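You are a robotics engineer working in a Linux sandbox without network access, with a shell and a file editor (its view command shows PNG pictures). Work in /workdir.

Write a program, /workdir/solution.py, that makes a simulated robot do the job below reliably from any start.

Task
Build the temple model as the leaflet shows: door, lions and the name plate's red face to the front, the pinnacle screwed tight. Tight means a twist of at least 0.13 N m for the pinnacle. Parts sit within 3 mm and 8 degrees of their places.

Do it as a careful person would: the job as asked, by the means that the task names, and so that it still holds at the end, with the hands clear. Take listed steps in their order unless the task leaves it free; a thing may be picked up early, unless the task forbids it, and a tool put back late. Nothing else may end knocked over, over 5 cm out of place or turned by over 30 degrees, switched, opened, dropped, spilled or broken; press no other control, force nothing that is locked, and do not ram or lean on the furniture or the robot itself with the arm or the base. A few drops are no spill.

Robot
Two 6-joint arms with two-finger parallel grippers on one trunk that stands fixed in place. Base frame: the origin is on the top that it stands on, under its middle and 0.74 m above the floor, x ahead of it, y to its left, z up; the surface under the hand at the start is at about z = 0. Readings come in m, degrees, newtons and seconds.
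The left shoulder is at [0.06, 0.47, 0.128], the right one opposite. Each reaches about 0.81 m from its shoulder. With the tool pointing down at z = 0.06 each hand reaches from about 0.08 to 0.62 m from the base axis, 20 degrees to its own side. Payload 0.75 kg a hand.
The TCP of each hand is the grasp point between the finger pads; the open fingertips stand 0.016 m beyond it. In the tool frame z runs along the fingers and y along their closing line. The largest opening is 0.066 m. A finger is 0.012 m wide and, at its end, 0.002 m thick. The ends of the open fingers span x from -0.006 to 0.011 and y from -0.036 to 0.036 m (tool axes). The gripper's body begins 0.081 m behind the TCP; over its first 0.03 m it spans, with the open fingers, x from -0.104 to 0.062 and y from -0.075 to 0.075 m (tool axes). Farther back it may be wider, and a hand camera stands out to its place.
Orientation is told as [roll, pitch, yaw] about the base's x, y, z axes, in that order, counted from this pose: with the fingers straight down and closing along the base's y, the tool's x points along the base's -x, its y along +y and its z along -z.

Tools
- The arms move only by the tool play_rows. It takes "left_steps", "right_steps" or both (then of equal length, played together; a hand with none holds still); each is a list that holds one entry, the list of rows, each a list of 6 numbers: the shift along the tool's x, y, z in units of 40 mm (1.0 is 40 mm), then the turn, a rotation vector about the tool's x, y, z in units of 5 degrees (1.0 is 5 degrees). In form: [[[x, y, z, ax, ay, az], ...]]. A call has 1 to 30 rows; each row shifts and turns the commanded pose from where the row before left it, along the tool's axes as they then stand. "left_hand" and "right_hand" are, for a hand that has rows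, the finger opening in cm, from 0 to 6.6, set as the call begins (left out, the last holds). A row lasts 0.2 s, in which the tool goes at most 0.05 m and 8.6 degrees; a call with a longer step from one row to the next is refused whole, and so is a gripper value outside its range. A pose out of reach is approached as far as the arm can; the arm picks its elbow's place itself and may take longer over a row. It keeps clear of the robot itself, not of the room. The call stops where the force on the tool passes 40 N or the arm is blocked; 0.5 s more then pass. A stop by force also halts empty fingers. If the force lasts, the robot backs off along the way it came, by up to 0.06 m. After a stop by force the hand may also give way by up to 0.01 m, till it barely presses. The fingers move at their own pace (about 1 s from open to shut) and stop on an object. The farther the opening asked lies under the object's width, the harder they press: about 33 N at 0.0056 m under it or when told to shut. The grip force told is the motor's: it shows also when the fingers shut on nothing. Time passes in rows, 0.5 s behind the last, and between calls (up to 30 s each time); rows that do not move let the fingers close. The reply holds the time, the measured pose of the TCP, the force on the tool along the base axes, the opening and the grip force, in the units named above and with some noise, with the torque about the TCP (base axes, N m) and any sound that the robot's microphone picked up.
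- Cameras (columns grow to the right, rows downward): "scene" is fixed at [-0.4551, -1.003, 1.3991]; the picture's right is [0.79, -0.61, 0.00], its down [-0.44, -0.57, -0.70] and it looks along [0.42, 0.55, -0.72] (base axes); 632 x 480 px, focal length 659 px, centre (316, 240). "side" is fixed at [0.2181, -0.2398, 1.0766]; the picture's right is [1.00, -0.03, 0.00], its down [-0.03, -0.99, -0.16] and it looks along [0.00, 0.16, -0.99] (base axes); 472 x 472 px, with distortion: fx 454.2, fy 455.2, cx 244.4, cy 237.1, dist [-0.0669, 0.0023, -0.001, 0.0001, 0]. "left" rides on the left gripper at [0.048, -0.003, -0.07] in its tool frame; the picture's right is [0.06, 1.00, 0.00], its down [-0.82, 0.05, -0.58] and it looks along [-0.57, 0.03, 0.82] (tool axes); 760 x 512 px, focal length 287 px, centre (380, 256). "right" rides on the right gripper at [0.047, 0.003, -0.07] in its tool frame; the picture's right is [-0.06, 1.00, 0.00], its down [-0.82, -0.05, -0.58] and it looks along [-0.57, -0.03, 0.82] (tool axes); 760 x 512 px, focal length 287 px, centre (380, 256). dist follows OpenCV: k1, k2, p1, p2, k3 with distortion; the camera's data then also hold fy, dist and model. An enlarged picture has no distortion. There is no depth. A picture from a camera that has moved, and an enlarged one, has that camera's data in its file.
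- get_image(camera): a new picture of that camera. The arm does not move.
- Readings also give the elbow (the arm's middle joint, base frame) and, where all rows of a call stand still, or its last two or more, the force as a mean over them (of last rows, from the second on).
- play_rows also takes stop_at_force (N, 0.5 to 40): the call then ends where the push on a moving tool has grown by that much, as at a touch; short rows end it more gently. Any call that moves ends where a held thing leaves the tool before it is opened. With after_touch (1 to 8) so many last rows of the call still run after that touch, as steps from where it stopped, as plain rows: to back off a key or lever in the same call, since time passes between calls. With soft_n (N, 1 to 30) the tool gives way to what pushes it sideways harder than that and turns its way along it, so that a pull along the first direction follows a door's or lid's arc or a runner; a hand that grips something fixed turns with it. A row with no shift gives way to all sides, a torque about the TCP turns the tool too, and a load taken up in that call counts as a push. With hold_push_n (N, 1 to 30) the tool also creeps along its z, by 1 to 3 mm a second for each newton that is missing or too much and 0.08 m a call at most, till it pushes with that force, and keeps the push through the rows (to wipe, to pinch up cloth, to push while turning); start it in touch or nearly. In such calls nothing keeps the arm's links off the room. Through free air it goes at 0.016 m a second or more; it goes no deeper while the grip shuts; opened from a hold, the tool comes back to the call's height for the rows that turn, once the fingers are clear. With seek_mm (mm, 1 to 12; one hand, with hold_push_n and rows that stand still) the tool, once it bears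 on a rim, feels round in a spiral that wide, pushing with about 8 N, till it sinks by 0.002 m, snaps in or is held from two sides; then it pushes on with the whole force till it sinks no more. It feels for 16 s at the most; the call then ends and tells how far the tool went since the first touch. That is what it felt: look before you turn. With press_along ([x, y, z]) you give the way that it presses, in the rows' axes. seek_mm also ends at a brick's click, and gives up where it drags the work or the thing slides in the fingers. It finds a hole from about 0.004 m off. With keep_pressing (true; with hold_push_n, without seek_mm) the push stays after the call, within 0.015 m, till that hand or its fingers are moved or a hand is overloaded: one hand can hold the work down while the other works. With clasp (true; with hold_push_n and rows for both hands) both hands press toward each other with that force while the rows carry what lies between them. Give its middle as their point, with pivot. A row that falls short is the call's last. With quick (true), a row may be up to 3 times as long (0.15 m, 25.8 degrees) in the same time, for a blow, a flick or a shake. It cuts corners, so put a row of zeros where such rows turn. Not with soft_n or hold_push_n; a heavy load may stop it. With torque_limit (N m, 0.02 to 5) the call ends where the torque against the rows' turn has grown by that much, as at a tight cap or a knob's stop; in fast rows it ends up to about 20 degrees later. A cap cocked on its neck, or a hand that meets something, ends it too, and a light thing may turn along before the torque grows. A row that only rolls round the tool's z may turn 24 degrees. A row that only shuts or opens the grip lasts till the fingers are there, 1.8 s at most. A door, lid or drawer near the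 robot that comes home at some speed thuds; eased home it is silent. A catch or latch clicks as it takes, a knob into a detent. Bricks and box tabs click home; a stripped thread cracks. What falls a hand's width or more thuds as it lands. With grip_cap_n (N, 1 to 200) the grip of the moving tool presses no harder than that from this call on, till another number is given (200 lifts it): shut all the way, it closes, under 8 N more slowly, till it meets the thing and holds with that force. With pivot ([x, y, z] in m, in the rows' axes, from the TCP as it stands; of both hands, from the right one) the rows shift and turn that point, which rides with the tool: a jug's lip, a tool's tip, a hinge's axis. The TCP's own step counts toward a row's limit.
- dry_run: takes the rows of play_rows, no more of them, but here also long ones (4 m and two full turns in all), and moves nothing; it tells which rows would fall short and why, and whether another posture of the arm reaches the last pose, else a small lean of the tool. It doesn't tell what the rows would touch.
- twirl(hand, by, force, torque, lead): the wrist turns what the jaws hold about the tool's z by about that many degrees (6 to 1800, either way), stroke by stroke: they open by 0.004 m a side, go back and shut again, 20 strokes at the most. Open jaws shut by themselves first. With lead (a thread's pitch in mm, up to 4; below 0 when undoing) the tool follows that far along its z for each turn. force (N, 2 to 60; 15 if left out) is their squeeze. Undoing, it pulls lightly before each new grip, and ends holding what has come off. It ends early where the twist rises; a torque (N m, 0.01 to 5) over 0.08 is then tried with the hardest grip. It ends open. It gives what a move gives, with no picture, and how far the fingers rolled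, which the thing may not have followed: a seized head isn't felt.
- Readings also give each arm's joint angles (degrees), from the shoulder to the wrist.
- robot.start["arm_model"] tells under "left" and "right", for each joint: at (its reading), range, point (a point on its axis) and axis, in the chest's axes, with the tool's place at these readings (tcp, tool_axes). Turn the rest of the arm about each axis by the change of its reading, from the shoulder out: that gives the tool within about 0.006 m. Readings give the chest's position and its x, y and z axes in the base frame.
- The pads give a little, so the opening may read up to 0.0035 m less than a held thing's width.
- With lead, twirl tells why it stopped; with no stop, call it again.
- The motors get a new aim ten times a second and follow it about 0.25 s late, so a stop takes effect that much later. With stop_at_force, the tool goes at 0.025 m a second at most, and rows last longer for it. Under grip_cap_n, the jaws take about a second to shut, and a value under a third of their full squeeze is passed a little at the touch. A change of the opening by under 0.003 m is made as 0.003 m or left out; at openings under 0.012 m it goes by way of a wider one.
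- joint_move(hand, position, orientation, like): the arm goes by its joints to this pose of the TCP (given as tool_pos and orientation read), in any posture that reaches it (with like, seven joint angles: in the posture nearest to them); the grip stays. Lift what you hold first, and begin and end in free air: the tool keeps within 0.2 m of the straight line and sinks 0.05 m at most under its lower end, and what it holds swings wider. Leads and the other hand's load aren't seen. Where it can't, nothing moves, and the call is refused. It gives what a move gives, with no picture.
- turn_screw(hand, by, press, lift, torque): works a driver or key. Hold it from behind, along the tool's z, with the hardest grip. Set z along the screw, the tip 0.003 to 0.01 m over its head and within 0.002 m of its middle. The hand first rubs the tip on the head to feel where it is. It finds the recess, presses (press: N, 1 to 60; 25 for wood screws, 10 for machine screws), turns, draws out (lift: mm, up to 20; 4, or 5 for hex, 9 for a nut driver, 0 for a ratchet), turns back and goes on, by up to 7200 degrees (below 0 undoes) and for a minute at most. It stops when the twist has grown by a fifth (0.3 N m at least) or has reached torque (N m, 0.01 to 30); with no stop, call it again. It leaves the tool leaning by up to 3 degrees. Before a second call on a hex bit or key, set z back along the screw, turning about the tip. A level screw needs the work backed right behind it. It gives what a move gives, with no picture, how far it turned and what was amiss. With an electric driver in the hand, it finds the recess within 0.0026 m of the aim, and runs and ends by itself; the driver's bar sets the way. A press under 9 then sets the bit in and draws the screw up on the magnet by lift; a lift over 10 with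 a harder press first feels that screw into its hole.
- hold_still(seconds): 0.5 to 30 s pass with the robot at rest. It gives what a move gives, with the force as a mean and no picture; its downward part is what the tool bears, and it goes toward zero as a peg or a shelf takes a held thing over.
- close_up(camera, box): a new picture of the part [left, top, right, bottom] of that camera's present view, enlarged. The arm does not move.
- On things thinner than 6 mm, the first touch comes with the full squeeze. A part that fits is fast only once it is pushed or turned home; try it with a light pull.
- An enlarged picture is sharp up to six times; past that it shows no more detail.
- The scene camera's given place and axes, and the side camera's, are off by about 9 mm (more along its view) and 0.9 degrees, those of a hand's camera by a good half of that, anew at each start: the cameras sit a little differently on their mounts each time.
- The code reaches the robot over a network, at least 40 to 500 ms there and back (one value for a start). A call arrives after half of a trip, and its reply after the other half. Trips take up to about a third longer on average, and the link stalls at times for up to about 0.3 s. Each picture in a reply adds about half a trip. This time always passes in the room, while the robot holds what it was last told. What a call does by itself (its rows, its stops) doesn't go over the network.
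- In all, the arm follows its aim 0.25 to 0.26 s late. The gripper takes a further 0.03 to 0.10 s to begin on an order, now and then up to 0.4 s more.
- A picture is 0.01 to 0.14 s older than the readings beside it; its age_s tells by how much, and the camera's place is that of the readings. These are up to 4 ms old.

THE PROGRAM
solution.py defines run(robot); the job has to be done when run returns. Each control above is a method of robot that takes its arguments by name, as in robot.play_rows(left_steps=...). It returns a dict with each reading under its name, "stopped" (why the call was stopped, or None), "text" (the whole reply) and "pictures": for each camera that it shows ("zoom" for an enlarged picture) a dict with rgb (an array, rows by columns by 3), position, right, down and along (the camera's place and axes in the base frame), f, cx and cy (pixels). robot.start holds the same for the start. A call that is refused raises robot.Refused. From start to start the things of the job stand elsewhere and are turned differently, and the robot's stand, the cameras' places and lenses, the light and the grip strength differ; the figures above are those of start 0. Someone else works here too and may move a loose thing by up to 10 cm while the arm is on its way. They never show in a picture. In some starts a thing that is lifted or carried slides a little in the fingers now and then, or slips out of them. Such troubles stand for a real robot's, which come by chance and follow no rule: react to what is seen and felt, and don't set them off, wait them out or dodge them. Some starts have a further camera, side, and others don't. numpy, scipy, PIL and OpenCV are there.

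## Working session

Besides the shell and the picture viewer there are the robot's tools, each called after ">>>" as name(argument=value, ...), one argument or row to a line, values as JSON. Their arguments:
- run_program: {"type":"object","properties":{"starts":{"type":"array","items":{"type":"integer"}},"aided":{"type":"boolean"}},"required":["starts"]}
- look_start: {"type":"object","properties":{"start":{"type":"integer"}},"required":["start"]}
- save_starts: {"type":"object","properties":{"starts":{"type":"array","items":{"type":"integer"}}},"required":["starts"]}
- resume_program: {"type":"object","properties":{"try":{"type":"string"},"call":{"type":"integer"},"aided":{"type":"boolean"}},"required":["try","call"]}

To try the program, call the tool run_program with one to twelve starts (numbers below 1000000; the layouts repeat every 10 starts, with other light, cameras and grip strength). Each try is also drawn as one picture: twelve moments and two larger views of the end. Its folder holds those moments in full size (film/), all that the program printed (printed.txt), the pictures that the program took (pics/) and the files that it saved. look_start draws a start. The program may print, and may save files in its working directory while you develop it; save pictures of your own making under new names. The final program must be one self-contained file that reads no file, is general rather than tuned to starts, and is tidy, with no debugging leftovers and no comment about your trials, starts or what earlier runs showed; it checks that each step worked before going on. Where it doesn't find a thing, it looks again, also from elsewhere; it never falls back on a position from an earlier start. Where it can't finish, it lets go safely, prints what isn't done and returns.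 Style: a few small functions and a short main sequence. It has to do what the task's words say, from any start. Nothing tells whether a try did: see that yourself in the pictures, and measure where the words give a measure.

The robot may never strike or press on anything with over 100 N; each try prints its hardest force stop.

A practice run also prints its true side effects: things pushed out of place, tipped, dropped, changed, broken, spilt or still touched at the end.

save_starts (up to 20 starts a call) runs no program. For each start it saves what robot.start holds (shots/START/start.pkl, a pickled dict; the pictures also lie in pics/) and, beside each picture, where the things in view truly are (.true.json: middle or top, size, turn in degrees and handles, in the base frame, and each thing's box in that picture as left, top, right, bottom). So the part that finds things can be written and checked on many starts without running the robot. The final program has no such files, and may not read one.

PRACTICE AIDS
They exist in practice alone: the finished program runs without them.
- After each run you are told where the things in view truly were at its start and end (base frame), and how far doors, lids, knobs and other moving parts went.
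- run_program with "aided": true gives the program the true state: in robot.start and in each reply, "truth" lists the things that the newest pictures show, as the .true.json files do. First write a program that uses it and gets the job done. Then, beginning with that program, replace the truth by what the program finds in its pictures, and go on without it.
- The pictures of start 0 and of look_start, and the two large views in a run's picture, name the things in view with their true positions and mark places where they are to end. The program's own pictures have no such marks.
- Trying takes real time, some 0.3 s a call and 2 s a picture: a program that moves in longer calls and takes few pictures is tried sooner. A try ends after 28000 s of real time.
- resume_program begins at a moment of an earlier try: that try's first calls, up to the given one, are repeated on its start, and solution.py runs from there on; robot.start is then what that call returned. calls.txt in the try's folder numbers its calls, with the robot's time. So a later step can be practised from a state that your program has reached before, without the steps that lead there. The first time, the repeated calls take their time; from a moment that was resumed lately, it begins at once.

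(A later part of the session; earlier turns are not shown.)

>>> run_program(
  starts=[220,221,222,223,224,225,226,227,228,229,235,239],
)

```text
start 220: the program ran to its end; ended at 1173 s after 710 calls; force stops 0; side effects: none; picture: runs/044_start220/film.png
truly, at the start (base frame, m): stair middle [0.176, 0.106, 0.025], turned -74.0 degrees; guardian lion middle [0.292, 0.137, 0.025], turned -24.0 degrees; guardian lion middle [0.174, 0.184, 0.025], turned -53.0 degrees; little stupa middle [0.524, 0.204, 0.025], turned -70.0 degrees; little stupa middle [0.075, 0.014, 0.025], turned 23.0 degrees; name plate middle [0.468, 0.092, 0.02], turned -97.0 degrees; ground storey middle [0.381, 0.11, 0.041], turned -17.0 degrees; large roof middle [0.182, -0.268, 0.015], turned -105.0 degrees; middle storey middle [0.304, 0.198, 0.03], turned -52.0 degrees; middle roof middle [0.403, -0.248, 0.013], turned -85.0 degrees; top storey middle [0.109, -0.064, 0.032], turned 96.0 degrees; small roof middle [0.365, -0.427, 0.013], turned 147.0 degrees; lotus ring middle [0.442, -0.16, 0.004], turned 136.0 degrees; pinnacle middle [0.264, -0.385, 0.02], turned -120.0 degrees; temple base middle [0.278, -0.05, 0.033], turned -90.0 degrees; slotted block middle [0.468, 0.092, 0.007], turned -97.0 degrees
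truly, at the end (base frame, m): stair middle [0.249, -0.05, 0.037], turned -90.0 degrees; guardian lion middle [0.214, -0.012, 0.037], turned -90.0 degrees; guardian lion middle [0.214, -0.09, 0.037], turned -90.0 degrees; little stupa middle [0.214, -0.134, 0.037], turned 180.0 degrees; little stupa middle [0.214, 0.032, 0.037], turned 90.0 degrees; name plate middle [0.178, -0.051, 0.024], turned -90.0 degrees; ground storey middle [0.315, -0.05, 0.095], turned -93.0 degrees; large roof middle [0.315, -0.05, 0.111], turned 177.0 degrees; middle storey middle [0.315, -0.05, 0.155], turned -179.0 degrees; middle roof middle [0.315, -0.05, 0.16], turned 179.0 degrees; top storey middle [0.315, -0.051, 0.205], turned 2.0 degrees; small roof middle [0.315, -0.051, 0.207], turned -90.0 degrees; lotus ring middle [0.315, -0.05, 0.224], turned 127.0 degrees; pinnacle middle [0.315, -0.051, 0.248], turned -71.0 degrees; hand bell middle [0.61, -0.62, 0.068], turned -125.0 degrees; timber offcut middle [0.61, 0.53, 0.018], turned -55.0 degrees
The temple is built.

start 221: the program ran to its end; ended at 1266 s after 797 calls; force stops 0; side effects: none; picture: runs/044_start221/film.png
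truly, at the start (base frame, m): stair middle [0.326, 0.087, 0.025], turned -86.0 degrees; guardian lion middle [0.151, 0.063, 0.025], turned -149.0 degrees; guardian lion middle [0.256, 0.079, 0.025], turned -114.0 degrees; little stupa middle [0.479, 0.178, 0.025], turned -60.0 degrees; little stupa middle [0.491, 0.004, 0.025], turned -11.0 degrees; name plate middle [0.396, 0.136, 0.02], turned -107.0 degrees; ground storey middle [0.144, -0.125, 0.041], turned -5.0 degrees; large roof middle [0.254, -0.353, 0.015], turned 176.0 degrees; middle storey middle [0.403, 0.26, 0.03], turned 112.0 degrees; middle roof middle [0.391, -0.355, 0.013], turned -88.0 degrees; top storey middle [0.413, 0.048, 0.032], turned -62.0 degrees; small roof middle [0.553, -0.526, 0.013], turned 123.0 degrees; lotus ring middle [0.354, -0.47, 0.004], turned 103.0 degrees; pinnacle middle [0.303, -0.506, 0.009], turned 116.0 degrees; temple base middle [0.328, -0.15, 0.033], turned -90.0 degrees; slotted block middle [0.396, 0.136, 0.007], turned -107.0 degrees
truly, at the end (base frame, m): stair middle [0.299, -0.15, 0.037], turned -90.0 degrees; guardian lion middle [0.264, -0.189, 0.037], turned -90.0 degrees; guardian lion middle [0.264, -0.111, 0.037], turned -90.0 degrees; little stupa middle [0.263, -0.233, 0.037], turned 0.0 degrees; little stupa middle [0.264, -0.068, 0.037], turned -90.0 degrees; name plate middle [0.227, -0.149, 0.024], turned -90.0 degrees; ground storey middle [0.365, -0.15, 0.095], turned -92.0 degrees; large roof middle [0.365, -0.15, 0.111], turned 88.0 degrees; middle storey middle [0.365, -0.15, 0.155], turned 91.0 degrees; middle roof middle [0.364, -0.151, 0.16], turned -90.0 degrees; top storey middle [0.365, -0.15, 0.205], turned -84.0 degrees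; small roof middle [0.365, -0.15, 0.207], turned 93.0 degrees; lotus ring middle [0.364, -0.151, 0.224], turned 101.0 degrees; pinnacle middle [0.365, -0.15, 0.248], turned 12.0 degrees; timber offcut middle [0.66, 0.43, 0.018], turned -55.0 degrees
The temple is built.

start 222: the program ran to its end; ended at 1368 s after 758 calls; force stops 0; side effects: none; picture: runs/044_start222/film.png
truly, at the start (base frame, m): stair middle [0.368, 0.041, 0.025], turned -83.0 degrees; guardian lion middle [0.171, 0.042, 0.025], turned -90.0 degrees; guardian lion middle [0.256, 0.142, 0.025], turned -122.0 degrees; little stupa middle [0.453, 0.117, 0.025], turned 179.0 degrees; little stupa middle [0.614, 0.089, 0.025], turned 4.0 degrees; name plate middle [0.519, 0.08, 0.02], turned -66.0 degrees; ground storey middle [0.061, -0.1, 0.041], turned -81.0 degrees; large roof middle [0.272, -0.354, 0.015], turned -88.0 degrees; middle storey middle [0.343, 0.196, 0.03], turned -107.0 degrees; middle roof middle [0.442, -0.325, 0.013], turned -91.0 degrees; top storey middle [0.061, 0.097, 0.032], turned -26.0 degrees; small roof middle [0.441, -0.46, 0.013], turned -45.0 degrees; lotus ring middle [0.088, -0.212, 0.004], turned 40.0 degrees; pinnacle middle [0.332, -0.512, 0.008], turned 55.0 degrees; temple base middle [0.328, -0.15, 0.033], turned -90.0 degrees; slotted block middle [0.519, 0.08, 0.007], turned -66.0 degrees
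truly, at the end (base frame, m): stair middle [0.3, -0.15, 0.037], turned -90.0 degrees; guardian lion middle [0.265, -0.11, 0.037], turned -90.0 degrees; guardian lion middle [0.265, -0.188, 0.037], turned -90.0 degrees; little stupa middle [0.265, -0.067, 0.037], turned -90.0 degrees; little stupa middle [0.265, -0.233, 0.037], turned 90.0 degrees; name plate middle [0.229, -0.15, 0.024], turned -90.0 degrees; ground storey middle [0.366, -0.15, 0.095], turned -91.0 degrees; large roof middle [0.366, -0.15, 0.111], turned -91.0 degrees; middle storey middle [0.366, -0.15, 0.155], turned -178.0 degrees; middle roof middle [0.366, -0.15, 0.16], turned -88.0 degrees; top storey middle [0.366, -0.15, 0.205], turned -84.0 degrees; small roof middle [0.366, -0.15, 0.207], turned -89.0 degrees; lotus ring middle [0.366, -0.15, 0.224], turned 48.0 degrees; pinnacle middle [0.366, -0.15, 0.248], turned -170.0 degrees
The temple is built.

start 223: the program ran to its end; ended at 1582 s after 779 calls; force stops 0; side effects: none; picture: runs/044_start223/film.png
truly, at the start (base frame, m): stair middle [0.126, -0.061, 0.025], turned -69.0 degrees; guardian lion middle [0.142, 0.003, 0.025], turned 26.0 degrees; guardian lion middle [0.221, 0.185, 0.025], turned 166.0 degrees; little stupa middle [0.534, 0.113, 0.025], turned -129.0 degrees; little stupa middle [0.504, 0.243, 0.025], turned -139.0 degrees; name plate middle [0.596, -0.007, 0.02], turned -77.0 degrees; ground storey middle [0.337, 0.035, 0.041], turned -95.0 degrees; large roof middle [0.28, -0.368, 0.015], turned -88.0 degrees; middle storey middle [0.237, 0.099, 0.03], turned -99.0 degrees; middle roof middle [0.442, -0.349, 0.013], turned -150.0 degrees; top storey middle [0.404, 0.085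, 0.032], turned 112.0 degrees; small roof middle [0.462, -0.542, 0.013], turned -161.0 degrees; lotus ring middle [0.198, -0.461, 0.004], turned 92.0 degrees; pinnacle middle [0.126, -0.342, 0.02], turned -92.0 degrees; temple base middle [0.328, -0.15, 0.033], turned -90.0 degrees; leaflet middle [0.64, -0.285, 0.133], turned -92.0 degrees
truly, at the end (base frame, m): stair middle [0.299, -0.149, 0.037], turned -90.0 degrees; guardian lion middle [0.265, -0.11, 0.037], turned -90.0 degrees; guardian lion middle [0.264, -0.188, 0.037], turned -90.0 degrees; little stupa middle [0.264, -0.067, 0.037], turned -180.0 degrees; little stupa middle [0.265, -0.232, 0.037], turned -90.0 degrees; name plate middle [0.228, -0.15, 0.024], turned -90.0 degrees; ground storey middle [0.365, -0.15, 0.095], turned -92.0 degrees; large roof middle [0.365, -0.15, 0.111], turned -93.0 degrees; middle storey middle [0.365, -0.15, 0.155], turned 91.0 degrees; middle roof middle [0.366, -0.15, 0.16], turned -180.0 degrees; top storey middle [0.366, -0.149, 0.205], turned 92.0 degrees; small roof middle [0.366, -0.15, 0.207], turned 179.0 degrees; lotus ring middle [0.366, -0.149, 0.224], turned -131.0 degrees; pinnacle middle [0.366, -0.149, 0.248], turned -8.0 degrees; timber offcut middle [0.66, 0.43, 0.018], turned -55.0 degrees
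The temple is built.

start 224: the program ran to its end; ended at 1547 s after 892 calls; force stops 0; side effects: none; picture: runs/044_start224/film.png
truly, at the start (base frame, m): stair middle [0.148, -0.045, 0.025], turned -118.0 degrees; guardian lion middle [0.353, 0.061, 0.025], turned -36.0 degrees; guardian lion middle [0.28, 0.138, 0.025], turned -110.0 degrees; little stupa middle [0.138, -0.169, 0.025], turned -134.0 degrees; little stupa middle [0.328, 0.177, 0.025], turned -75.0 degrees; name plate middle [0.524, 0.033, 0.02], turned -119.0 degrees; ground storey middle [0.407, 0.218, 0.041], turned -39.0 degrees; large roof middle [0.234, -0.364, 0.015], turned -96.0 degrees; middle storey middle [0.519, 0.141, 0.03], turned 123.0 degrees; middle roof middle [0.351, -0.599, 0.013], turned -96.0 degrees; top storey middle [0.232, 0.076, 0.032], turned -94.0 degrees; small roof middle [0.389, -0.358, 0.013], turned -15.0 degrees; lotus ring middle [0.465, -0.508, 0.004], turned -70.0 degrees; pinnacle middle [0.188, -0.509, 0.02], turned -123.0 degrees; temple base middle [0.329, -0.15, 0.033], turned -90.0 degrees; slotted block middle [0.524, 0.033, 0.007], turned -119.0 degrees
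truly, at the end (base frame, m): stair middle [0.298, -0.15, 0.037], turned -90.0 degrees; guardian lion middle [0.264, -0.112, 0.037], turned -90.0 degrees; guardian lion middle [0.264, -0.189, 0.037], turned -90.0 degrees; little stupa middle [0.264, -0.067, 0.037], turned -90.0 degrees; little stupa middle [0.264, -0.233, 0.037], turned 0.0 degrees; name plate middle [0.228, -0.151, 0.024], turned -90.0 degrees; ground storey middle [0.365, -0.15, 0.095], turned -93.0 degrees; large roof middle [0.365, -0.15, 0.111], turned 177.0 degrees; middle storey middle [0.365, -0.15, 0.155], turned 90.0 degrees; middle roof middle [0.364, -0.151, 0.16], turned 179.0 degrees; top storey middle [0.364, -0.15, 0.205], turned -90.0 degrees; small roof middle [0.364, -0.15, 0.207], turned -92.0 degrees; lotus ring middle [0.364, -0.151, 0.224], turned -59.0 degrees; pinnacle middle [0.364, -0.15, 0.248], turned 173.0 degrees; timber offcut middle [0.66, 0.43, 0.018], turned -55.0 degrees
the ground storey has slid in the fingers
The temple is built.

start 225: the program ran to its end; ended at 1386 s after 842 calls; force stops 0; side effects: none; picture: runs/044_start225/film.png
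truly, at the start (base frame, m): stair middle [0.139, -0.007, 0.025], turned -93.0 degrees; guardian lion middle [0.138, 0.105, 0.025], turned -85.0 degrees; guardian lion middle [0.331, 0.23, 0.025], turned 57.0 degrees; little stupa middle [0.153, -0.093, 0.025], turned 138.0 degrees; little stupa middle [0.253, 0.152, 0.025], turned 111.0 degrees; name plate middle [0.483, 0.122, 0.02], turned -73.0 degrees; ground storey middle [0.472, 0.238, 0.041], turned 139.0 degrees; large roof middle [0.28, -0.251, 0.015], turned -92.0 degrees; middle storey middle [0.408, 0.141, 0.03], turned 29.0 degrees; middle roof middle [0.425, -0.26, 0.013], turned -75.0 degrees; top storey middle [0.255, 0.247, 0.032], turned -140.0 degrees; small roof middle [0.143, -0.242, 0.013], turned -80.0 degrees; lotus ring middle [0.446, -0.441, 0.004], turned 106.0 degrees; pinnacle middle [0.146, -0.372, 0.02], turned -93.0 degrees; temple base middle [0.328, -0.05, 0.033], turned -90.0 degrees; slotted block middle [0.483, 0.122, 0.007], turned -73.0 degrees
truly, at the end (base frame, m): stair middle [0.299, -0.05, 0.037], turned -90.0 degrees; guardian lion middle [0.264, -0.011, 0.037], turned -90.0 degrees; guardian lion middle [0.265, -0.09, 0.037], turned -90.0 degrees; little stupa middle [0.264, -0.133, 0.037], turned -180.0 degrees; little stupa middle [0.264, 0.032, 0.037], turned 180.0 degrees; name plate middle [0.229, -0.051, 0.024], turned -90.0 degrees; ground storey middle [0.365, -0.05, 0.095], turned -93.0 degrees; large roof middle [0.365, -0.05, 0.111], turned 87.0 degrees; middle storey middle [0.366, -0.05, 0.155], turned 87.0 degrees; middle roof middle [0.366, -0.05, 0.16], turned 177.0 degrees; top storey middle [0.366, -0.05, 0.205], turned 0.0 degrees; small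 roof middle [0.365, -0.05, 0.207], turned 0.0 degrees; lotus ring middle [0.366, -0.049, 0.224], turned 15.0 degrees; pinnacle middle [0.366, -0.05, 0.248], turned 32.0 degrees; timber offcut middle [0.66, 0.53, 0.018], turned -55.0 degrees; hand bell middle [0.66, -0.62, 0.068], turned -125.0 degrees
The temple is built.

start 226: the program ran to its end; ended at 1266 s after 800 calls; force stops 0; side effects: none; picture: runs/044_start226/film.png
truly, at the start (base frame, m): stair middle [0.244, 0.015, 0.025], turned -89.0 degrees; guardian lion middle [0.361, 0.044, 0.025], turned -78.0 degrees; guardian lion middle [0.133, 0.073, 0.025], turned -130.0 degrees; little stupa middle [0.525, 0.209, 0.025], turned 100.0 degrees; little stupa middle [0.484, -0.052, 0.025], turned -101.0 degrees; name plate middle [0.526, 0.046, 0.02], turned -88.0 degrees; ground storey middle [0.497, 0.14, 0.041], turned -26.0 degrees; large roof middle [0.247, -0.372, 0.015], turned 92.0 degrees; middle storey middle [0.309, 0.207, 0.03], turned 164.0 degrees; middle roof middle [0.407, -0.398, 0.013], turned -153.0 degrees; top storey middle [0.162, -0.099, 0.032], turned -120.0 degrees; small roof middle [0.294, -0.572, 0.013], turned -6.0 degrees; lotus ring middle [0.45, -0.514, 0.004], turned 35.0 degrees; pinnacle middle [0.204, -0.485, 0.02], turned -124.0 degrees; temple base middle [0.328, -0.15, 0.033], turned -90.0 degrees; slotted block middle [0.526, 0.046, 0.007], turned -88.0 degrees
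truly, at the end (base frame, m): stair middle [0.299, -0.15, 0.037], turned -90.0 degrees; guardian lion middle [0.264, -0.111, 0.037], turned -90.0 degrees; guardian lion middle [0.264, -0.189, 0.037], turned -90.0 degrees; little stupa middle [0.264, -0.233, 0.037], turned 180.0 degrees; little stupa middle [0.264, -0.067, 0.037], turned 90.0 degrees; name plate middle [0.227, -0.149, 0.024], turned -90.0 degrees; ground storey middle [0.365, -0.151, 0.095], turned -92.0 degrees; large roof middle [0.364, -0.15, 0.111], turned 88.0 degrees; middle storey middle [0.365, -0.151, 0.155], turned 92.0 degrees; middle roof middle [0.365, -0.151, 0.16], turned -179.0 degrees; top storey middle [0.365, -0.151, 0.205], turned -178.0 degrees; small roof middle [0.365, -0.151, 0.207], turned -91.0 degrees; lotus ring middle [0.365, -0.151, 0.224], turned 34.0 degrees; pinnacle middle [0.365, -0.151, 0.248], turned 167.0 degrees
The temple is built.

start 227: the program ran to its end; ended at 1611 s after 822 calls; force stops 0; side effects: none; picture: runs/044_start227/film.png
truly, at the start (base frame, m): stair middle [0.257, 0.095, 0.025], turned -92.0 degrees; guardian lion middle [0.135, 0.075, 0.025], turned -103.0 degrees; guardian lion middle [0.347, 0.123, 0.025], turned -27.0 degrees; little stupa middle [0.416, 0.134, 0.025], turned 113.0 degrees; little stupa middle [0.298, 0.165, 0.025], turned 174.0 degrees; name plate middle [0.524, 0.178, 0.02], turned -94.0 degrees; ground storey middle [0.65, 0.172, 0.041], turned -15.0 degrees; large roof middle [0.05, -0.191, 0.015], turned 20.0 degrees; middle storey middle [0.06, 0.143, 0.03], turned -18.0 degrees; middle roof middle [0.271, -0.263, 0.013], turned 54.0 degrees; top storey middle [0.424,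 0.257, 0.032], turned -108.0 degrees; small roof middle [0.404, -0.433, 0.013], turned 29.0 degrees; lotus ring middle [0.221, -0.431, 0.004], turned 125.0 degrees; pinnacle middle [0.274, -0.417, 0.02], turned -102.0 degrees; temple base middle [0.329, -0.05, 0.033], turned -90.0 degrees; slotted block middle [0.524, 0.178, 0.007], turned -94.0 degrees
truly, at the end (base frame, m): stair middle [0.299, -0.051, 0.037], turned -90.0 degrees; guardian lion middle [0.264, -0.011, 0.037], turned -90.0 degrees; guardian lion middle [0.264, -0.09, 0.037], turned -90.0 degrees; little stupa middle [0.264, -0.134, 0.037], turned 0.0 degrees; little stupa middle [0.265, 0.032, 0.037], turned 180.0 degrees; name plate middle [0.229, -0.049, 0.024], turned -90.0 degrees; ground storey middle [0.365, -0.05, 0.095], turned -93.0 degrees; large roof middle [0.366, -0.051, 0.111], turned -93.0 degrees; middle storey middle [0.365, -0.051, 0.155], turned -3.0 degrees; middle roof middle [0.365, -0.051, 0.16], turned -4.0 degrees; top storey middle [0.366, -0.051, 0.205], turned -93.0 degrees; small roof middle [0.366, -0.051, 0.207], turned 91.0 degrees; lotus ring middle [0.365, -0.05, 0.224], turned -32.0 degrees; pinnacle middle [0.366, -0.051, 0.248], turned -131.0 degrees; hand bell middle [0.66, -0.62, 0.068], turned -125.0 degrees; timber offcut middle [0.66, 0.53, 0.018], turned -55.0 degrees
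The temple is built.

start 228: the program ran to its end; ended at 1557 s after 876 calls; force stops 0; side effects: none; picture: runs/044_start228/film.png
truly, at the start (base frame, m): stair middle [0.108, -0.09, 0.025], turned -71.0 degrees; guardian lion middle [0.186, 0.072, 0.025], turned -32.0 degrees; guardian lion middle [0.221, 0.186, 0.025], turned -140.0 degrees; little stupa middle [0.487, -0.101, 0.025], turned 125.0 degrees; little stupa middle [0.44, 0.13, 0.025], turned 36.0 degrees; name plate middle [0.405, 0.022, 0.02], turned -94.0 degrees; ground storey middle [0.325, 0.065, 0.041], turned -73.0 degrees; large roof middle [0.248, -0.341, 0.015], turned -87.0 degrees; middle storey middle [0.377, 0.163, 0.03], turned -128.0 degrees; middle roof middle [0.45, -0.34, 0.013], turned -95.0 degrees; top storey middle [0.142, -0.008, 0.032], turned -54.0 degrees; small roof middle [0.428, -0.5, 0.013], turned 22.0 degrees; lotus ring middle [0.2, -0.472, 0.004], turned -95.0 degrees; pinnacle middle [0.338, -0.487, 0.02], turned -67.0 degrees; timber offcut middle [0.66, 0.43, 0.018], turned -55.0 degrees; temple base middle [0.329, -0.15, 0.033], turned -90.0 degrees
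truly, at the end (base frame, m): stair middle [0.299, -0.149, 0.037], turned -90.0 degrees; guardian lion middle [0.264, -0.111, 0.037], turned -90.0 degrees; guardian lion middle [0.265, -0.188, 0.037], turned -90.0 degrees; little stupa middle [0.264, -0.067, 0.037], turned 0.0 degrees; little stupa middle [0.264, -0.233, 0.037], turned 90.0 degrees; name plate middle [0.228, -0.151, 0.024], turned -90.0 degrees; ground storey middle [0.365, -0.15, 0.095], turned -93.0 degrees; large roof middle [0.366, -0.15, 0.111], turned -93.0 degrees; middle storey middle [0.366, -0.15, 0.155], turned 179.0 degrees; middle roof middle [0.366, -0.15, 0.16], turned 178.0 degrees; top storey middle [0.365, -0.15, 0.205], turned -89.0 degrees; small roof middle [0.366, -0.149, 0.207], turned 0.0 degrees; lotus ring middle [0.365, -0.149, 0.224], turned -145.0 degrees; pinnacle middle [0.365, -0.15, 0.248], turned -170.0 degrees
the lion slipped out of the fingers
the ground storey has slid in the fingers
The temple is built.

start 229: the program ran to its end; ended at 1397 s after 876 calls; force stops 0; side effects: none; picture: runs/044_start229/film.png
truly, at the start (base frame, m): stair middle [0.279, 0.114, 0.025], turned -77.0 degrees; guardian lion middle [0.278, 0.171, 0.025], turned -51.0 degrees; guardian lion middle [0.164, 0.234, 0.025], turned -110.0 degrees; little stupa middle [0.396, 0.166, 0.025], turned -45.0 degrees; little stupa middle [0.49, 0.079, 0.025], turned -26.0 degrees; name plate middle [0.505, 0.168, 0.02], turned -100.0 degrees; ground storey middle [0.404, 0.236, 0.041], turned 159.0 degrees; large roof middle [0.272, -0.257, 0.015], turned -96.0 degrees; middle storey middle [0.126, 0.039, 0.03], turned 100.0 degrees; middle roof middle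 [0.432, -0.282, 0.013], turned -126.0 degrees; top storey middle [0.144, 0.157, 0.032], turned -144.0 degrees; small roof middle [0.342, -0.422, 0.013], turned -31.0 degrees; lotus ring middle [0.125, -0.336, 0.004], turned -61.0 degrees; pinnacle middle [0.232, -0.382, 0.008], turned -152.0 degrees; temple base middle [0.328, -0.05, 0.033], turned -90.0 degrees; slotted block middle [0.505, 0.168, 0.007], turned -100.0 degrees
truly, at the end (base frame, m): stair middle [0.299, -0.05, 0.037], turned -90.0 degrees; guardian lion middle [0.264, -0.011, 0.037], turned -90.0 degrees; guardian lion middle [0.265, -0.089, 0.037], turned -90.0 degrees; little stupa middle [0.264, 0.033, 0.037], turned 180.0 degrees; little stupa middle [0.264, -0.133, 0.037], turned 0.0 degrees; name plate middle [0.228, -0.049, 0.024], turned -90.0 degrees; ground storey middle [0.365, -0.05, 0.095], turned -93.0 degrees; large roof middle [0.365, -0.05, 0.111], turned -93.0 degrees; middle storey middle [0.365, -0.05, 0.155], turned -94.0 degrees; middle roof middle [0.365, -0.051, 0.16], turned -5.0 degrees; top storey middle [0.365, -0.05, 0.205], turned 178.0 degrees; small roof middle [0.365, -0.05, 0.207], turned 90.0 degrees; lotus ring middle [0.366, -0.049, 0.224], turned 152.0 degrees; pinnacle middle [0.365, -0.05, 0.248], turned -116.0 degrees; timber offcut middle [0.66, 0.53, 0.018], turned -55.0 degrees; hand bell middle [0.66, -0.62, 0.068], turned -125.0 degrees
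the large roof slipped out of the fingers
The temple is built.

start 235: the program ran to its end; ended at 1325 s after 839 calls; force stops 0; side effects: none; picture: runs/044_start235/film.png
truly, at the start (base frame, m): stair middle [0.139, -0.007, 0.025], turned -93.0 degrees; guardian lion middle [0.138, 0.105, 0.025], turned -85.0 degrees; guardian lion middle [0.331, 0.23, 0.025], turned 57.0 degrees; little stupa middle [0.153, -0.093, 0.025], turned 138.0 degrees; little stupa middle [0.253, 0.152, 0.025], turned 111.0 degrees; name plate middle [0.483, 0.122, 0.02], turned -73.0 degrees; ground storey middle [0.472, 0.238, 0.041], turned 139.0 degrees; large roof middle [0.28, -0.251, 0.015], turned -92.0 degrees; middle storey middle [0.408, 0.141, 0.03], turned 29.0 degrees; middle roof middle [0.425, -0.26, 0.013], turned -75.0 degrees; top storey middle [0.255, 0.247, 0.032], turned -140.0 degrees; small roof middle [0.143, -0.242, 0.013], turned -80.0 degrees; lotus ring middle [0.446, -0.441, 0.004], turned 106.0 degrees; pinnacle middle [0.146, -0.372, 0.02], turned -93.0 degrees; temple base middle [0.328, -0.05, 0.033], turned -90.0 degrees; slotted block middle [0.483, 0.122, 0.007], turned -73.0 degrees
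truly, at the end (base frame, m): stair middle [0.299, -0.05, 0.037], turned -90.0 degrees; guardian lion middle [0.264, -0.012, 0.037], turned -90.0 degrees; guardian lion middle [0.265, -0.09, 0.037], turned -90.0 degrees; little stupa middle [0.264, -0.133, 0.037], turned 180.0 degrees; little stupa middle [0.265, 0.032, 0.037], turned 0.0 degrees; name plate middle [0.227, -0.051, 0.024], turned -90.0 degrees; ground storey middle [0.365, -0.05, 0.095], turned -93.0 degrees; large roof middle [0.365, -0.05, 0.111], turned 177.0 degrees; middle storey middle [0.365, -0.051, 0.155], turned 89.0 degrees; middle roof middle [0.365, -0.05, 0.16], turned 86.0 degrees; top storey middle [0.365, -0.051, 0.205], turned -90.0 degrees; small roof middle [0.364, -0.051, 0.207], turned 180.0 degrees; lotus ring middle [0.364, -0.051, 0.224], turned -53.0 degrees; pinnacle middle [0.365, -0.051, 0.248], turned 122.0 degrees; timber offcut middle [0.66, 0.53, 0.018], turned -55.0 degrees; hand bell middle [0.66, -0.62, 0.068], turned -125.0 degrees
the pinnacle is not where it was
The temple is built.

start 239: the program ran to its end; ended at 1345 s after 850 calls; force stops 0; side effects: none; picture: runs/044_start239/film.png
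truly, at the start (base frame, m): stair middle [0.279, 0.114, 0.025], turned -77.0 degrees; guardian lion middle [0.278, 0.171, 0.025], turned -51.0 degrees; guardian lion middle [0.164, 0.234, 0.025], turned -110.0 degrees; little stupa middle [0.396, 0.166, 0.025], turned -45.0 degrees; little stupa middle [0.49, 0.079, 0.025], turned -26.0 degrees; name plate middle [0.505, 0.168, 0.02], turned -100.0 degrees; ground storey middle [0.404, 0.236, 0.041], turned 159.0 degrees; large roof middle [0.272, -0.257, 0.015], turned -96.0 degrees; middle storey middle [0.126, 0.039, 0.03], turned 100.0 degrees; middle roof middle [0.432, -0.282, 0.013], turned -126.0 degrees; top storey middle [0.144, 0.157, 0.032], turned -144.0 degrees; small roof middle [0.342, -0.422, 0.013], turned -31.0 degrees; lotus ring middle [0.125, -0.336, 0.004], turned -61.0 degrees; pinnacle middle [0.232, -0.382, 0.008], turned -152.0 degrees; temple base middle [0.328, -0.05, 0.033], turned -90.0 degrees; slotted block middle [0.505, 0.168, 0.007], turned -100.0 degrees
truly, at the end (base frame, m): stair middle [0.299, -0.052, 0.037], turned -90.0 degrees; guardian lion middle [0.264, -0.013, 0.037], turned -90.0 degrees; guardian lion middle [0.264, -0.09, 0.037], turned -90.0 degrees; little stupa middle [0.264, 0.031, 0.037], turned -180.0 degrees; little stupa middle [0.265, -0.135, 0.037], turned 0.0 degrees; name plate middle [0.229, -0.051, 0.024], turned -90.0 degrees; ground storey middle [0.366, -0.051, 0.095], turned -92.0 degrees; large roof middle [0.366, -0.051, 0.111], turned 87.0 degrees; middle storey middle [0.366, -0.051, 0.155], turned -93.0 degrees; middle roof middle [0.366, -0.051, 0.16], turned 176.0 degrees; top storey middle [0.365, -0.05, 0.205], turned 176.0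 degrees; small roof middle [0.365, -0.05, 0.207], turned 1.0 degrees; lotus ring middle [0.366, -0.05, 0.224], turned 149.0 degrees; pinnacle middle [0.365, -0.05, 0.248], turned -116.0 degrees; timber offcut middle [0.66, 0.53, 0.018], turned -55.0 degrees; hand bell middle [0.66, -0.62, 0.068], turned -125.0 degrees
The temple is built.
```

```bash
cd /workdir && cmp solution.py dev/old/solution_044.py && echo same; ls runs/044_start220 | head; tail -n 14 runs/044_start220/calls.txt | cut -c1-260; cat dev/src/l_screw.py dev/src/m_main.py
```

```text
same
calls.txt
film
film.png
pics
printed.txt
solution.py
697 1153.8 s play_rows
698 1153.9 s close_up
699 1155.1 s play_rows
700 1155.2 s close_up
701 1156.6 s play_rows
702 1157.6 s play_rows
703 1161.0 s play_rows
704 1162.9 s play_rows
705 1163.7 s play_rows
706 1166.2 s play_rows
707 1166.3 s close_up
708 1167.5 s play_rows
709 1168.3 s joint_move
710 1173.3 s play_rows


# ---------------------------------------------------------------- screwing the pinnacle on

TIGHT = 0.21
CENTRED = inv(np.diag([0.8, 0.8, 1.2, 1.5 * DEG, 1.5 * DEG, 4 * DEG]))


class Stroke:
    """Tool poses that turn about the pinnacle's upright axis; near the end of the arm's reach the tool leans."""

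    def __init__(self, scene, point):
        self.point = point
        arms = sorted(scene.arms, key=lambda arm: norm(point - arm.chain.shoulder))
        for (self.lean, self.half), self.arm in itertools.product([(0, 72), (4, 60), (8, 60), (13, 48), (20, 48), (30, 36)], arms):
            if self.arm.chain.strain(self.path(-self.half, self.half)).max() < 0.8:
                return
        raise Trouble('the pinnacle is out of reach')

    def at(self, angle, lean=None):
        x, y, _ = self.point - self.arm.chain.shoulder
        R = rot(UP * (np.arctan2(y, x) - angle * DEG)) @ DOWN @ rot([0, -(lean or self.lean) * DEG, 0])
        return pose(self.point - R @ PADS, R)

    def path(self, first, last, press=0):
        angles = np.linspace(first, last, int(abs(last - first) / 8) + 2)[1:]
        return self.arm.solve(np.array([lifted(self.at(angle), -press) for angle in angles]))


def wind(stroke, twists):
    """Grips and turns step by step, noting the twist; returns the angle reached and whether the pinnacle is tight."""
    arm, angle = stroke.arm, -stroke.half
    arm.settle(stroke.at(angle), PADS, CENTRED)
    arm.grip(0)
    while angle < stroke.half and 19.5 < arm.width < 23.6:
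        step = np.clip(20 - 100 * twists[-1], 5, 14)
        if not arm.follow(stroke.path(angle, angle + step, 1), free=False):
            raise Trouble('the turning was stopped')
        angle += step
        twists.append(arm.twist)
        if min(twists[-2:]) - np.clip(np.median(twists), 0, 0.06) > TIGHT:
            return angle, True
    if angle < stroke.half:
        raise Trouble("the fingers don't hold the pinnacle")
    return angle, False


def unwind(scene, stroke, angle):
    """Turns the storeys back through their play till the top roof stands square."""
    arm, roof = stroke.arm, next(body for body in scene.things if body.kind is SMALL_ROOF)
    for wanted in (3, 3, 0):
        seen = measure(scene, arm.snap(roof.points, 8), roof, 4, 21)
        skew = gap(seen.T, scene.base.T @ roof.seat)[5] / DEG - wanted if seen else 0
        if abs(skew) > 1:
            arm.follow(stroke.path(angle, angle + skew), free=False)
            angle += skew


def screw(scene, pinnacle):
    """Turns the pinnacle stroke by stroke till it is tight."""
    stroke = Stroke(scene, apply(pinnacle.T, UP * (8 - THREAD)))
    arm, twists = stroke.arm, [0]
    arm.grip(46)
    go(scene, arm, arm.solve(backed(stroke.at(0, max(17, stroke.lean)), 60)))
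    if not sight(scene, arm, pinnacle, 5):
        raise Trouble('the pinnacle is not where it was put')
    stroke.point[:2] = pinnacle.T[:2, 3]
    try:
        for T in (stroke.at(0, max(17, stroke.lean)), stroke.at(0)):
            arm.follow(arm.line(T), 10)
        for _ in range(30):
            arm.sync()
            arm.follow(stroke.path(0, -stroke.half))
            angle, tight = wind(stroke, twists)
            if tight:
                return unwind(scene, stroke, angle)
            arm.grip(36)
            arm.follow(stroke.path(angle, 0))
        raise Trouble("the pinnacle turns but doesn't get tight")
    finally:
        arm.grip(46)
        for T in (stroke.at(0), stroke.at(0, max(17, stroke.lean))):
            arm.follow(arm.line(T), 10)
        withdraw(arm, PINNACLE, 46)


def screw_tight(scene):
    """Screws the pinnacle on and looks whether it has come down onto the ring."""
    pinnacle = next(body for body in scene.things if body.kind is PINNACLE)
    for _ in range(6):
        try:
            screw(scene, pinnacle)
            break
        except Trouble as trouble:
            print(trouble)
    else:
        raise Trouble('the pinnacle is not tight')
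    scene.move(pinnacle, lifted(pinnacle.T, -THREAD), SEATED)
    arm = min(scene.arms, key=lambda arm: norm(arm.tool()[:3, 3] - pinnacle.middle))
    if not check_seat(scene, arm, pinnacle, pinnacle.seat).placed:
        raise Trouble("the pinnacle is tight but doesn't sit on the ring")


# ---------------------------------------------------------------- the job

def clear_hands(scene):
    """Stands down whatever is still held and takes both hands away."""
    for arm in scene.arms:
        try:
            empty_hand(scene, arm)
            park(scene, arm)
        except (Trouble, arm.robot.Refused) as trouble:
            print(trouble)


def run(robot):
    scene = Scene([Arm(robot, hand) for hand in ('left', 'right')])
    try:
        survey(scene)
        assemble(scene)
        screw_tight(scene)
        print('The temple is built.')
    except (Trouble, robot.Refused) as trouble:
        left = ['putting in the ' + kind.name for kind, _ in steps_left(scene)] + ['screwing the pinnacle tight']
        print('Stopped: %s. Not done: %s.' % (trouble, ', '.join(left)))
    clear_hands(scene)
```

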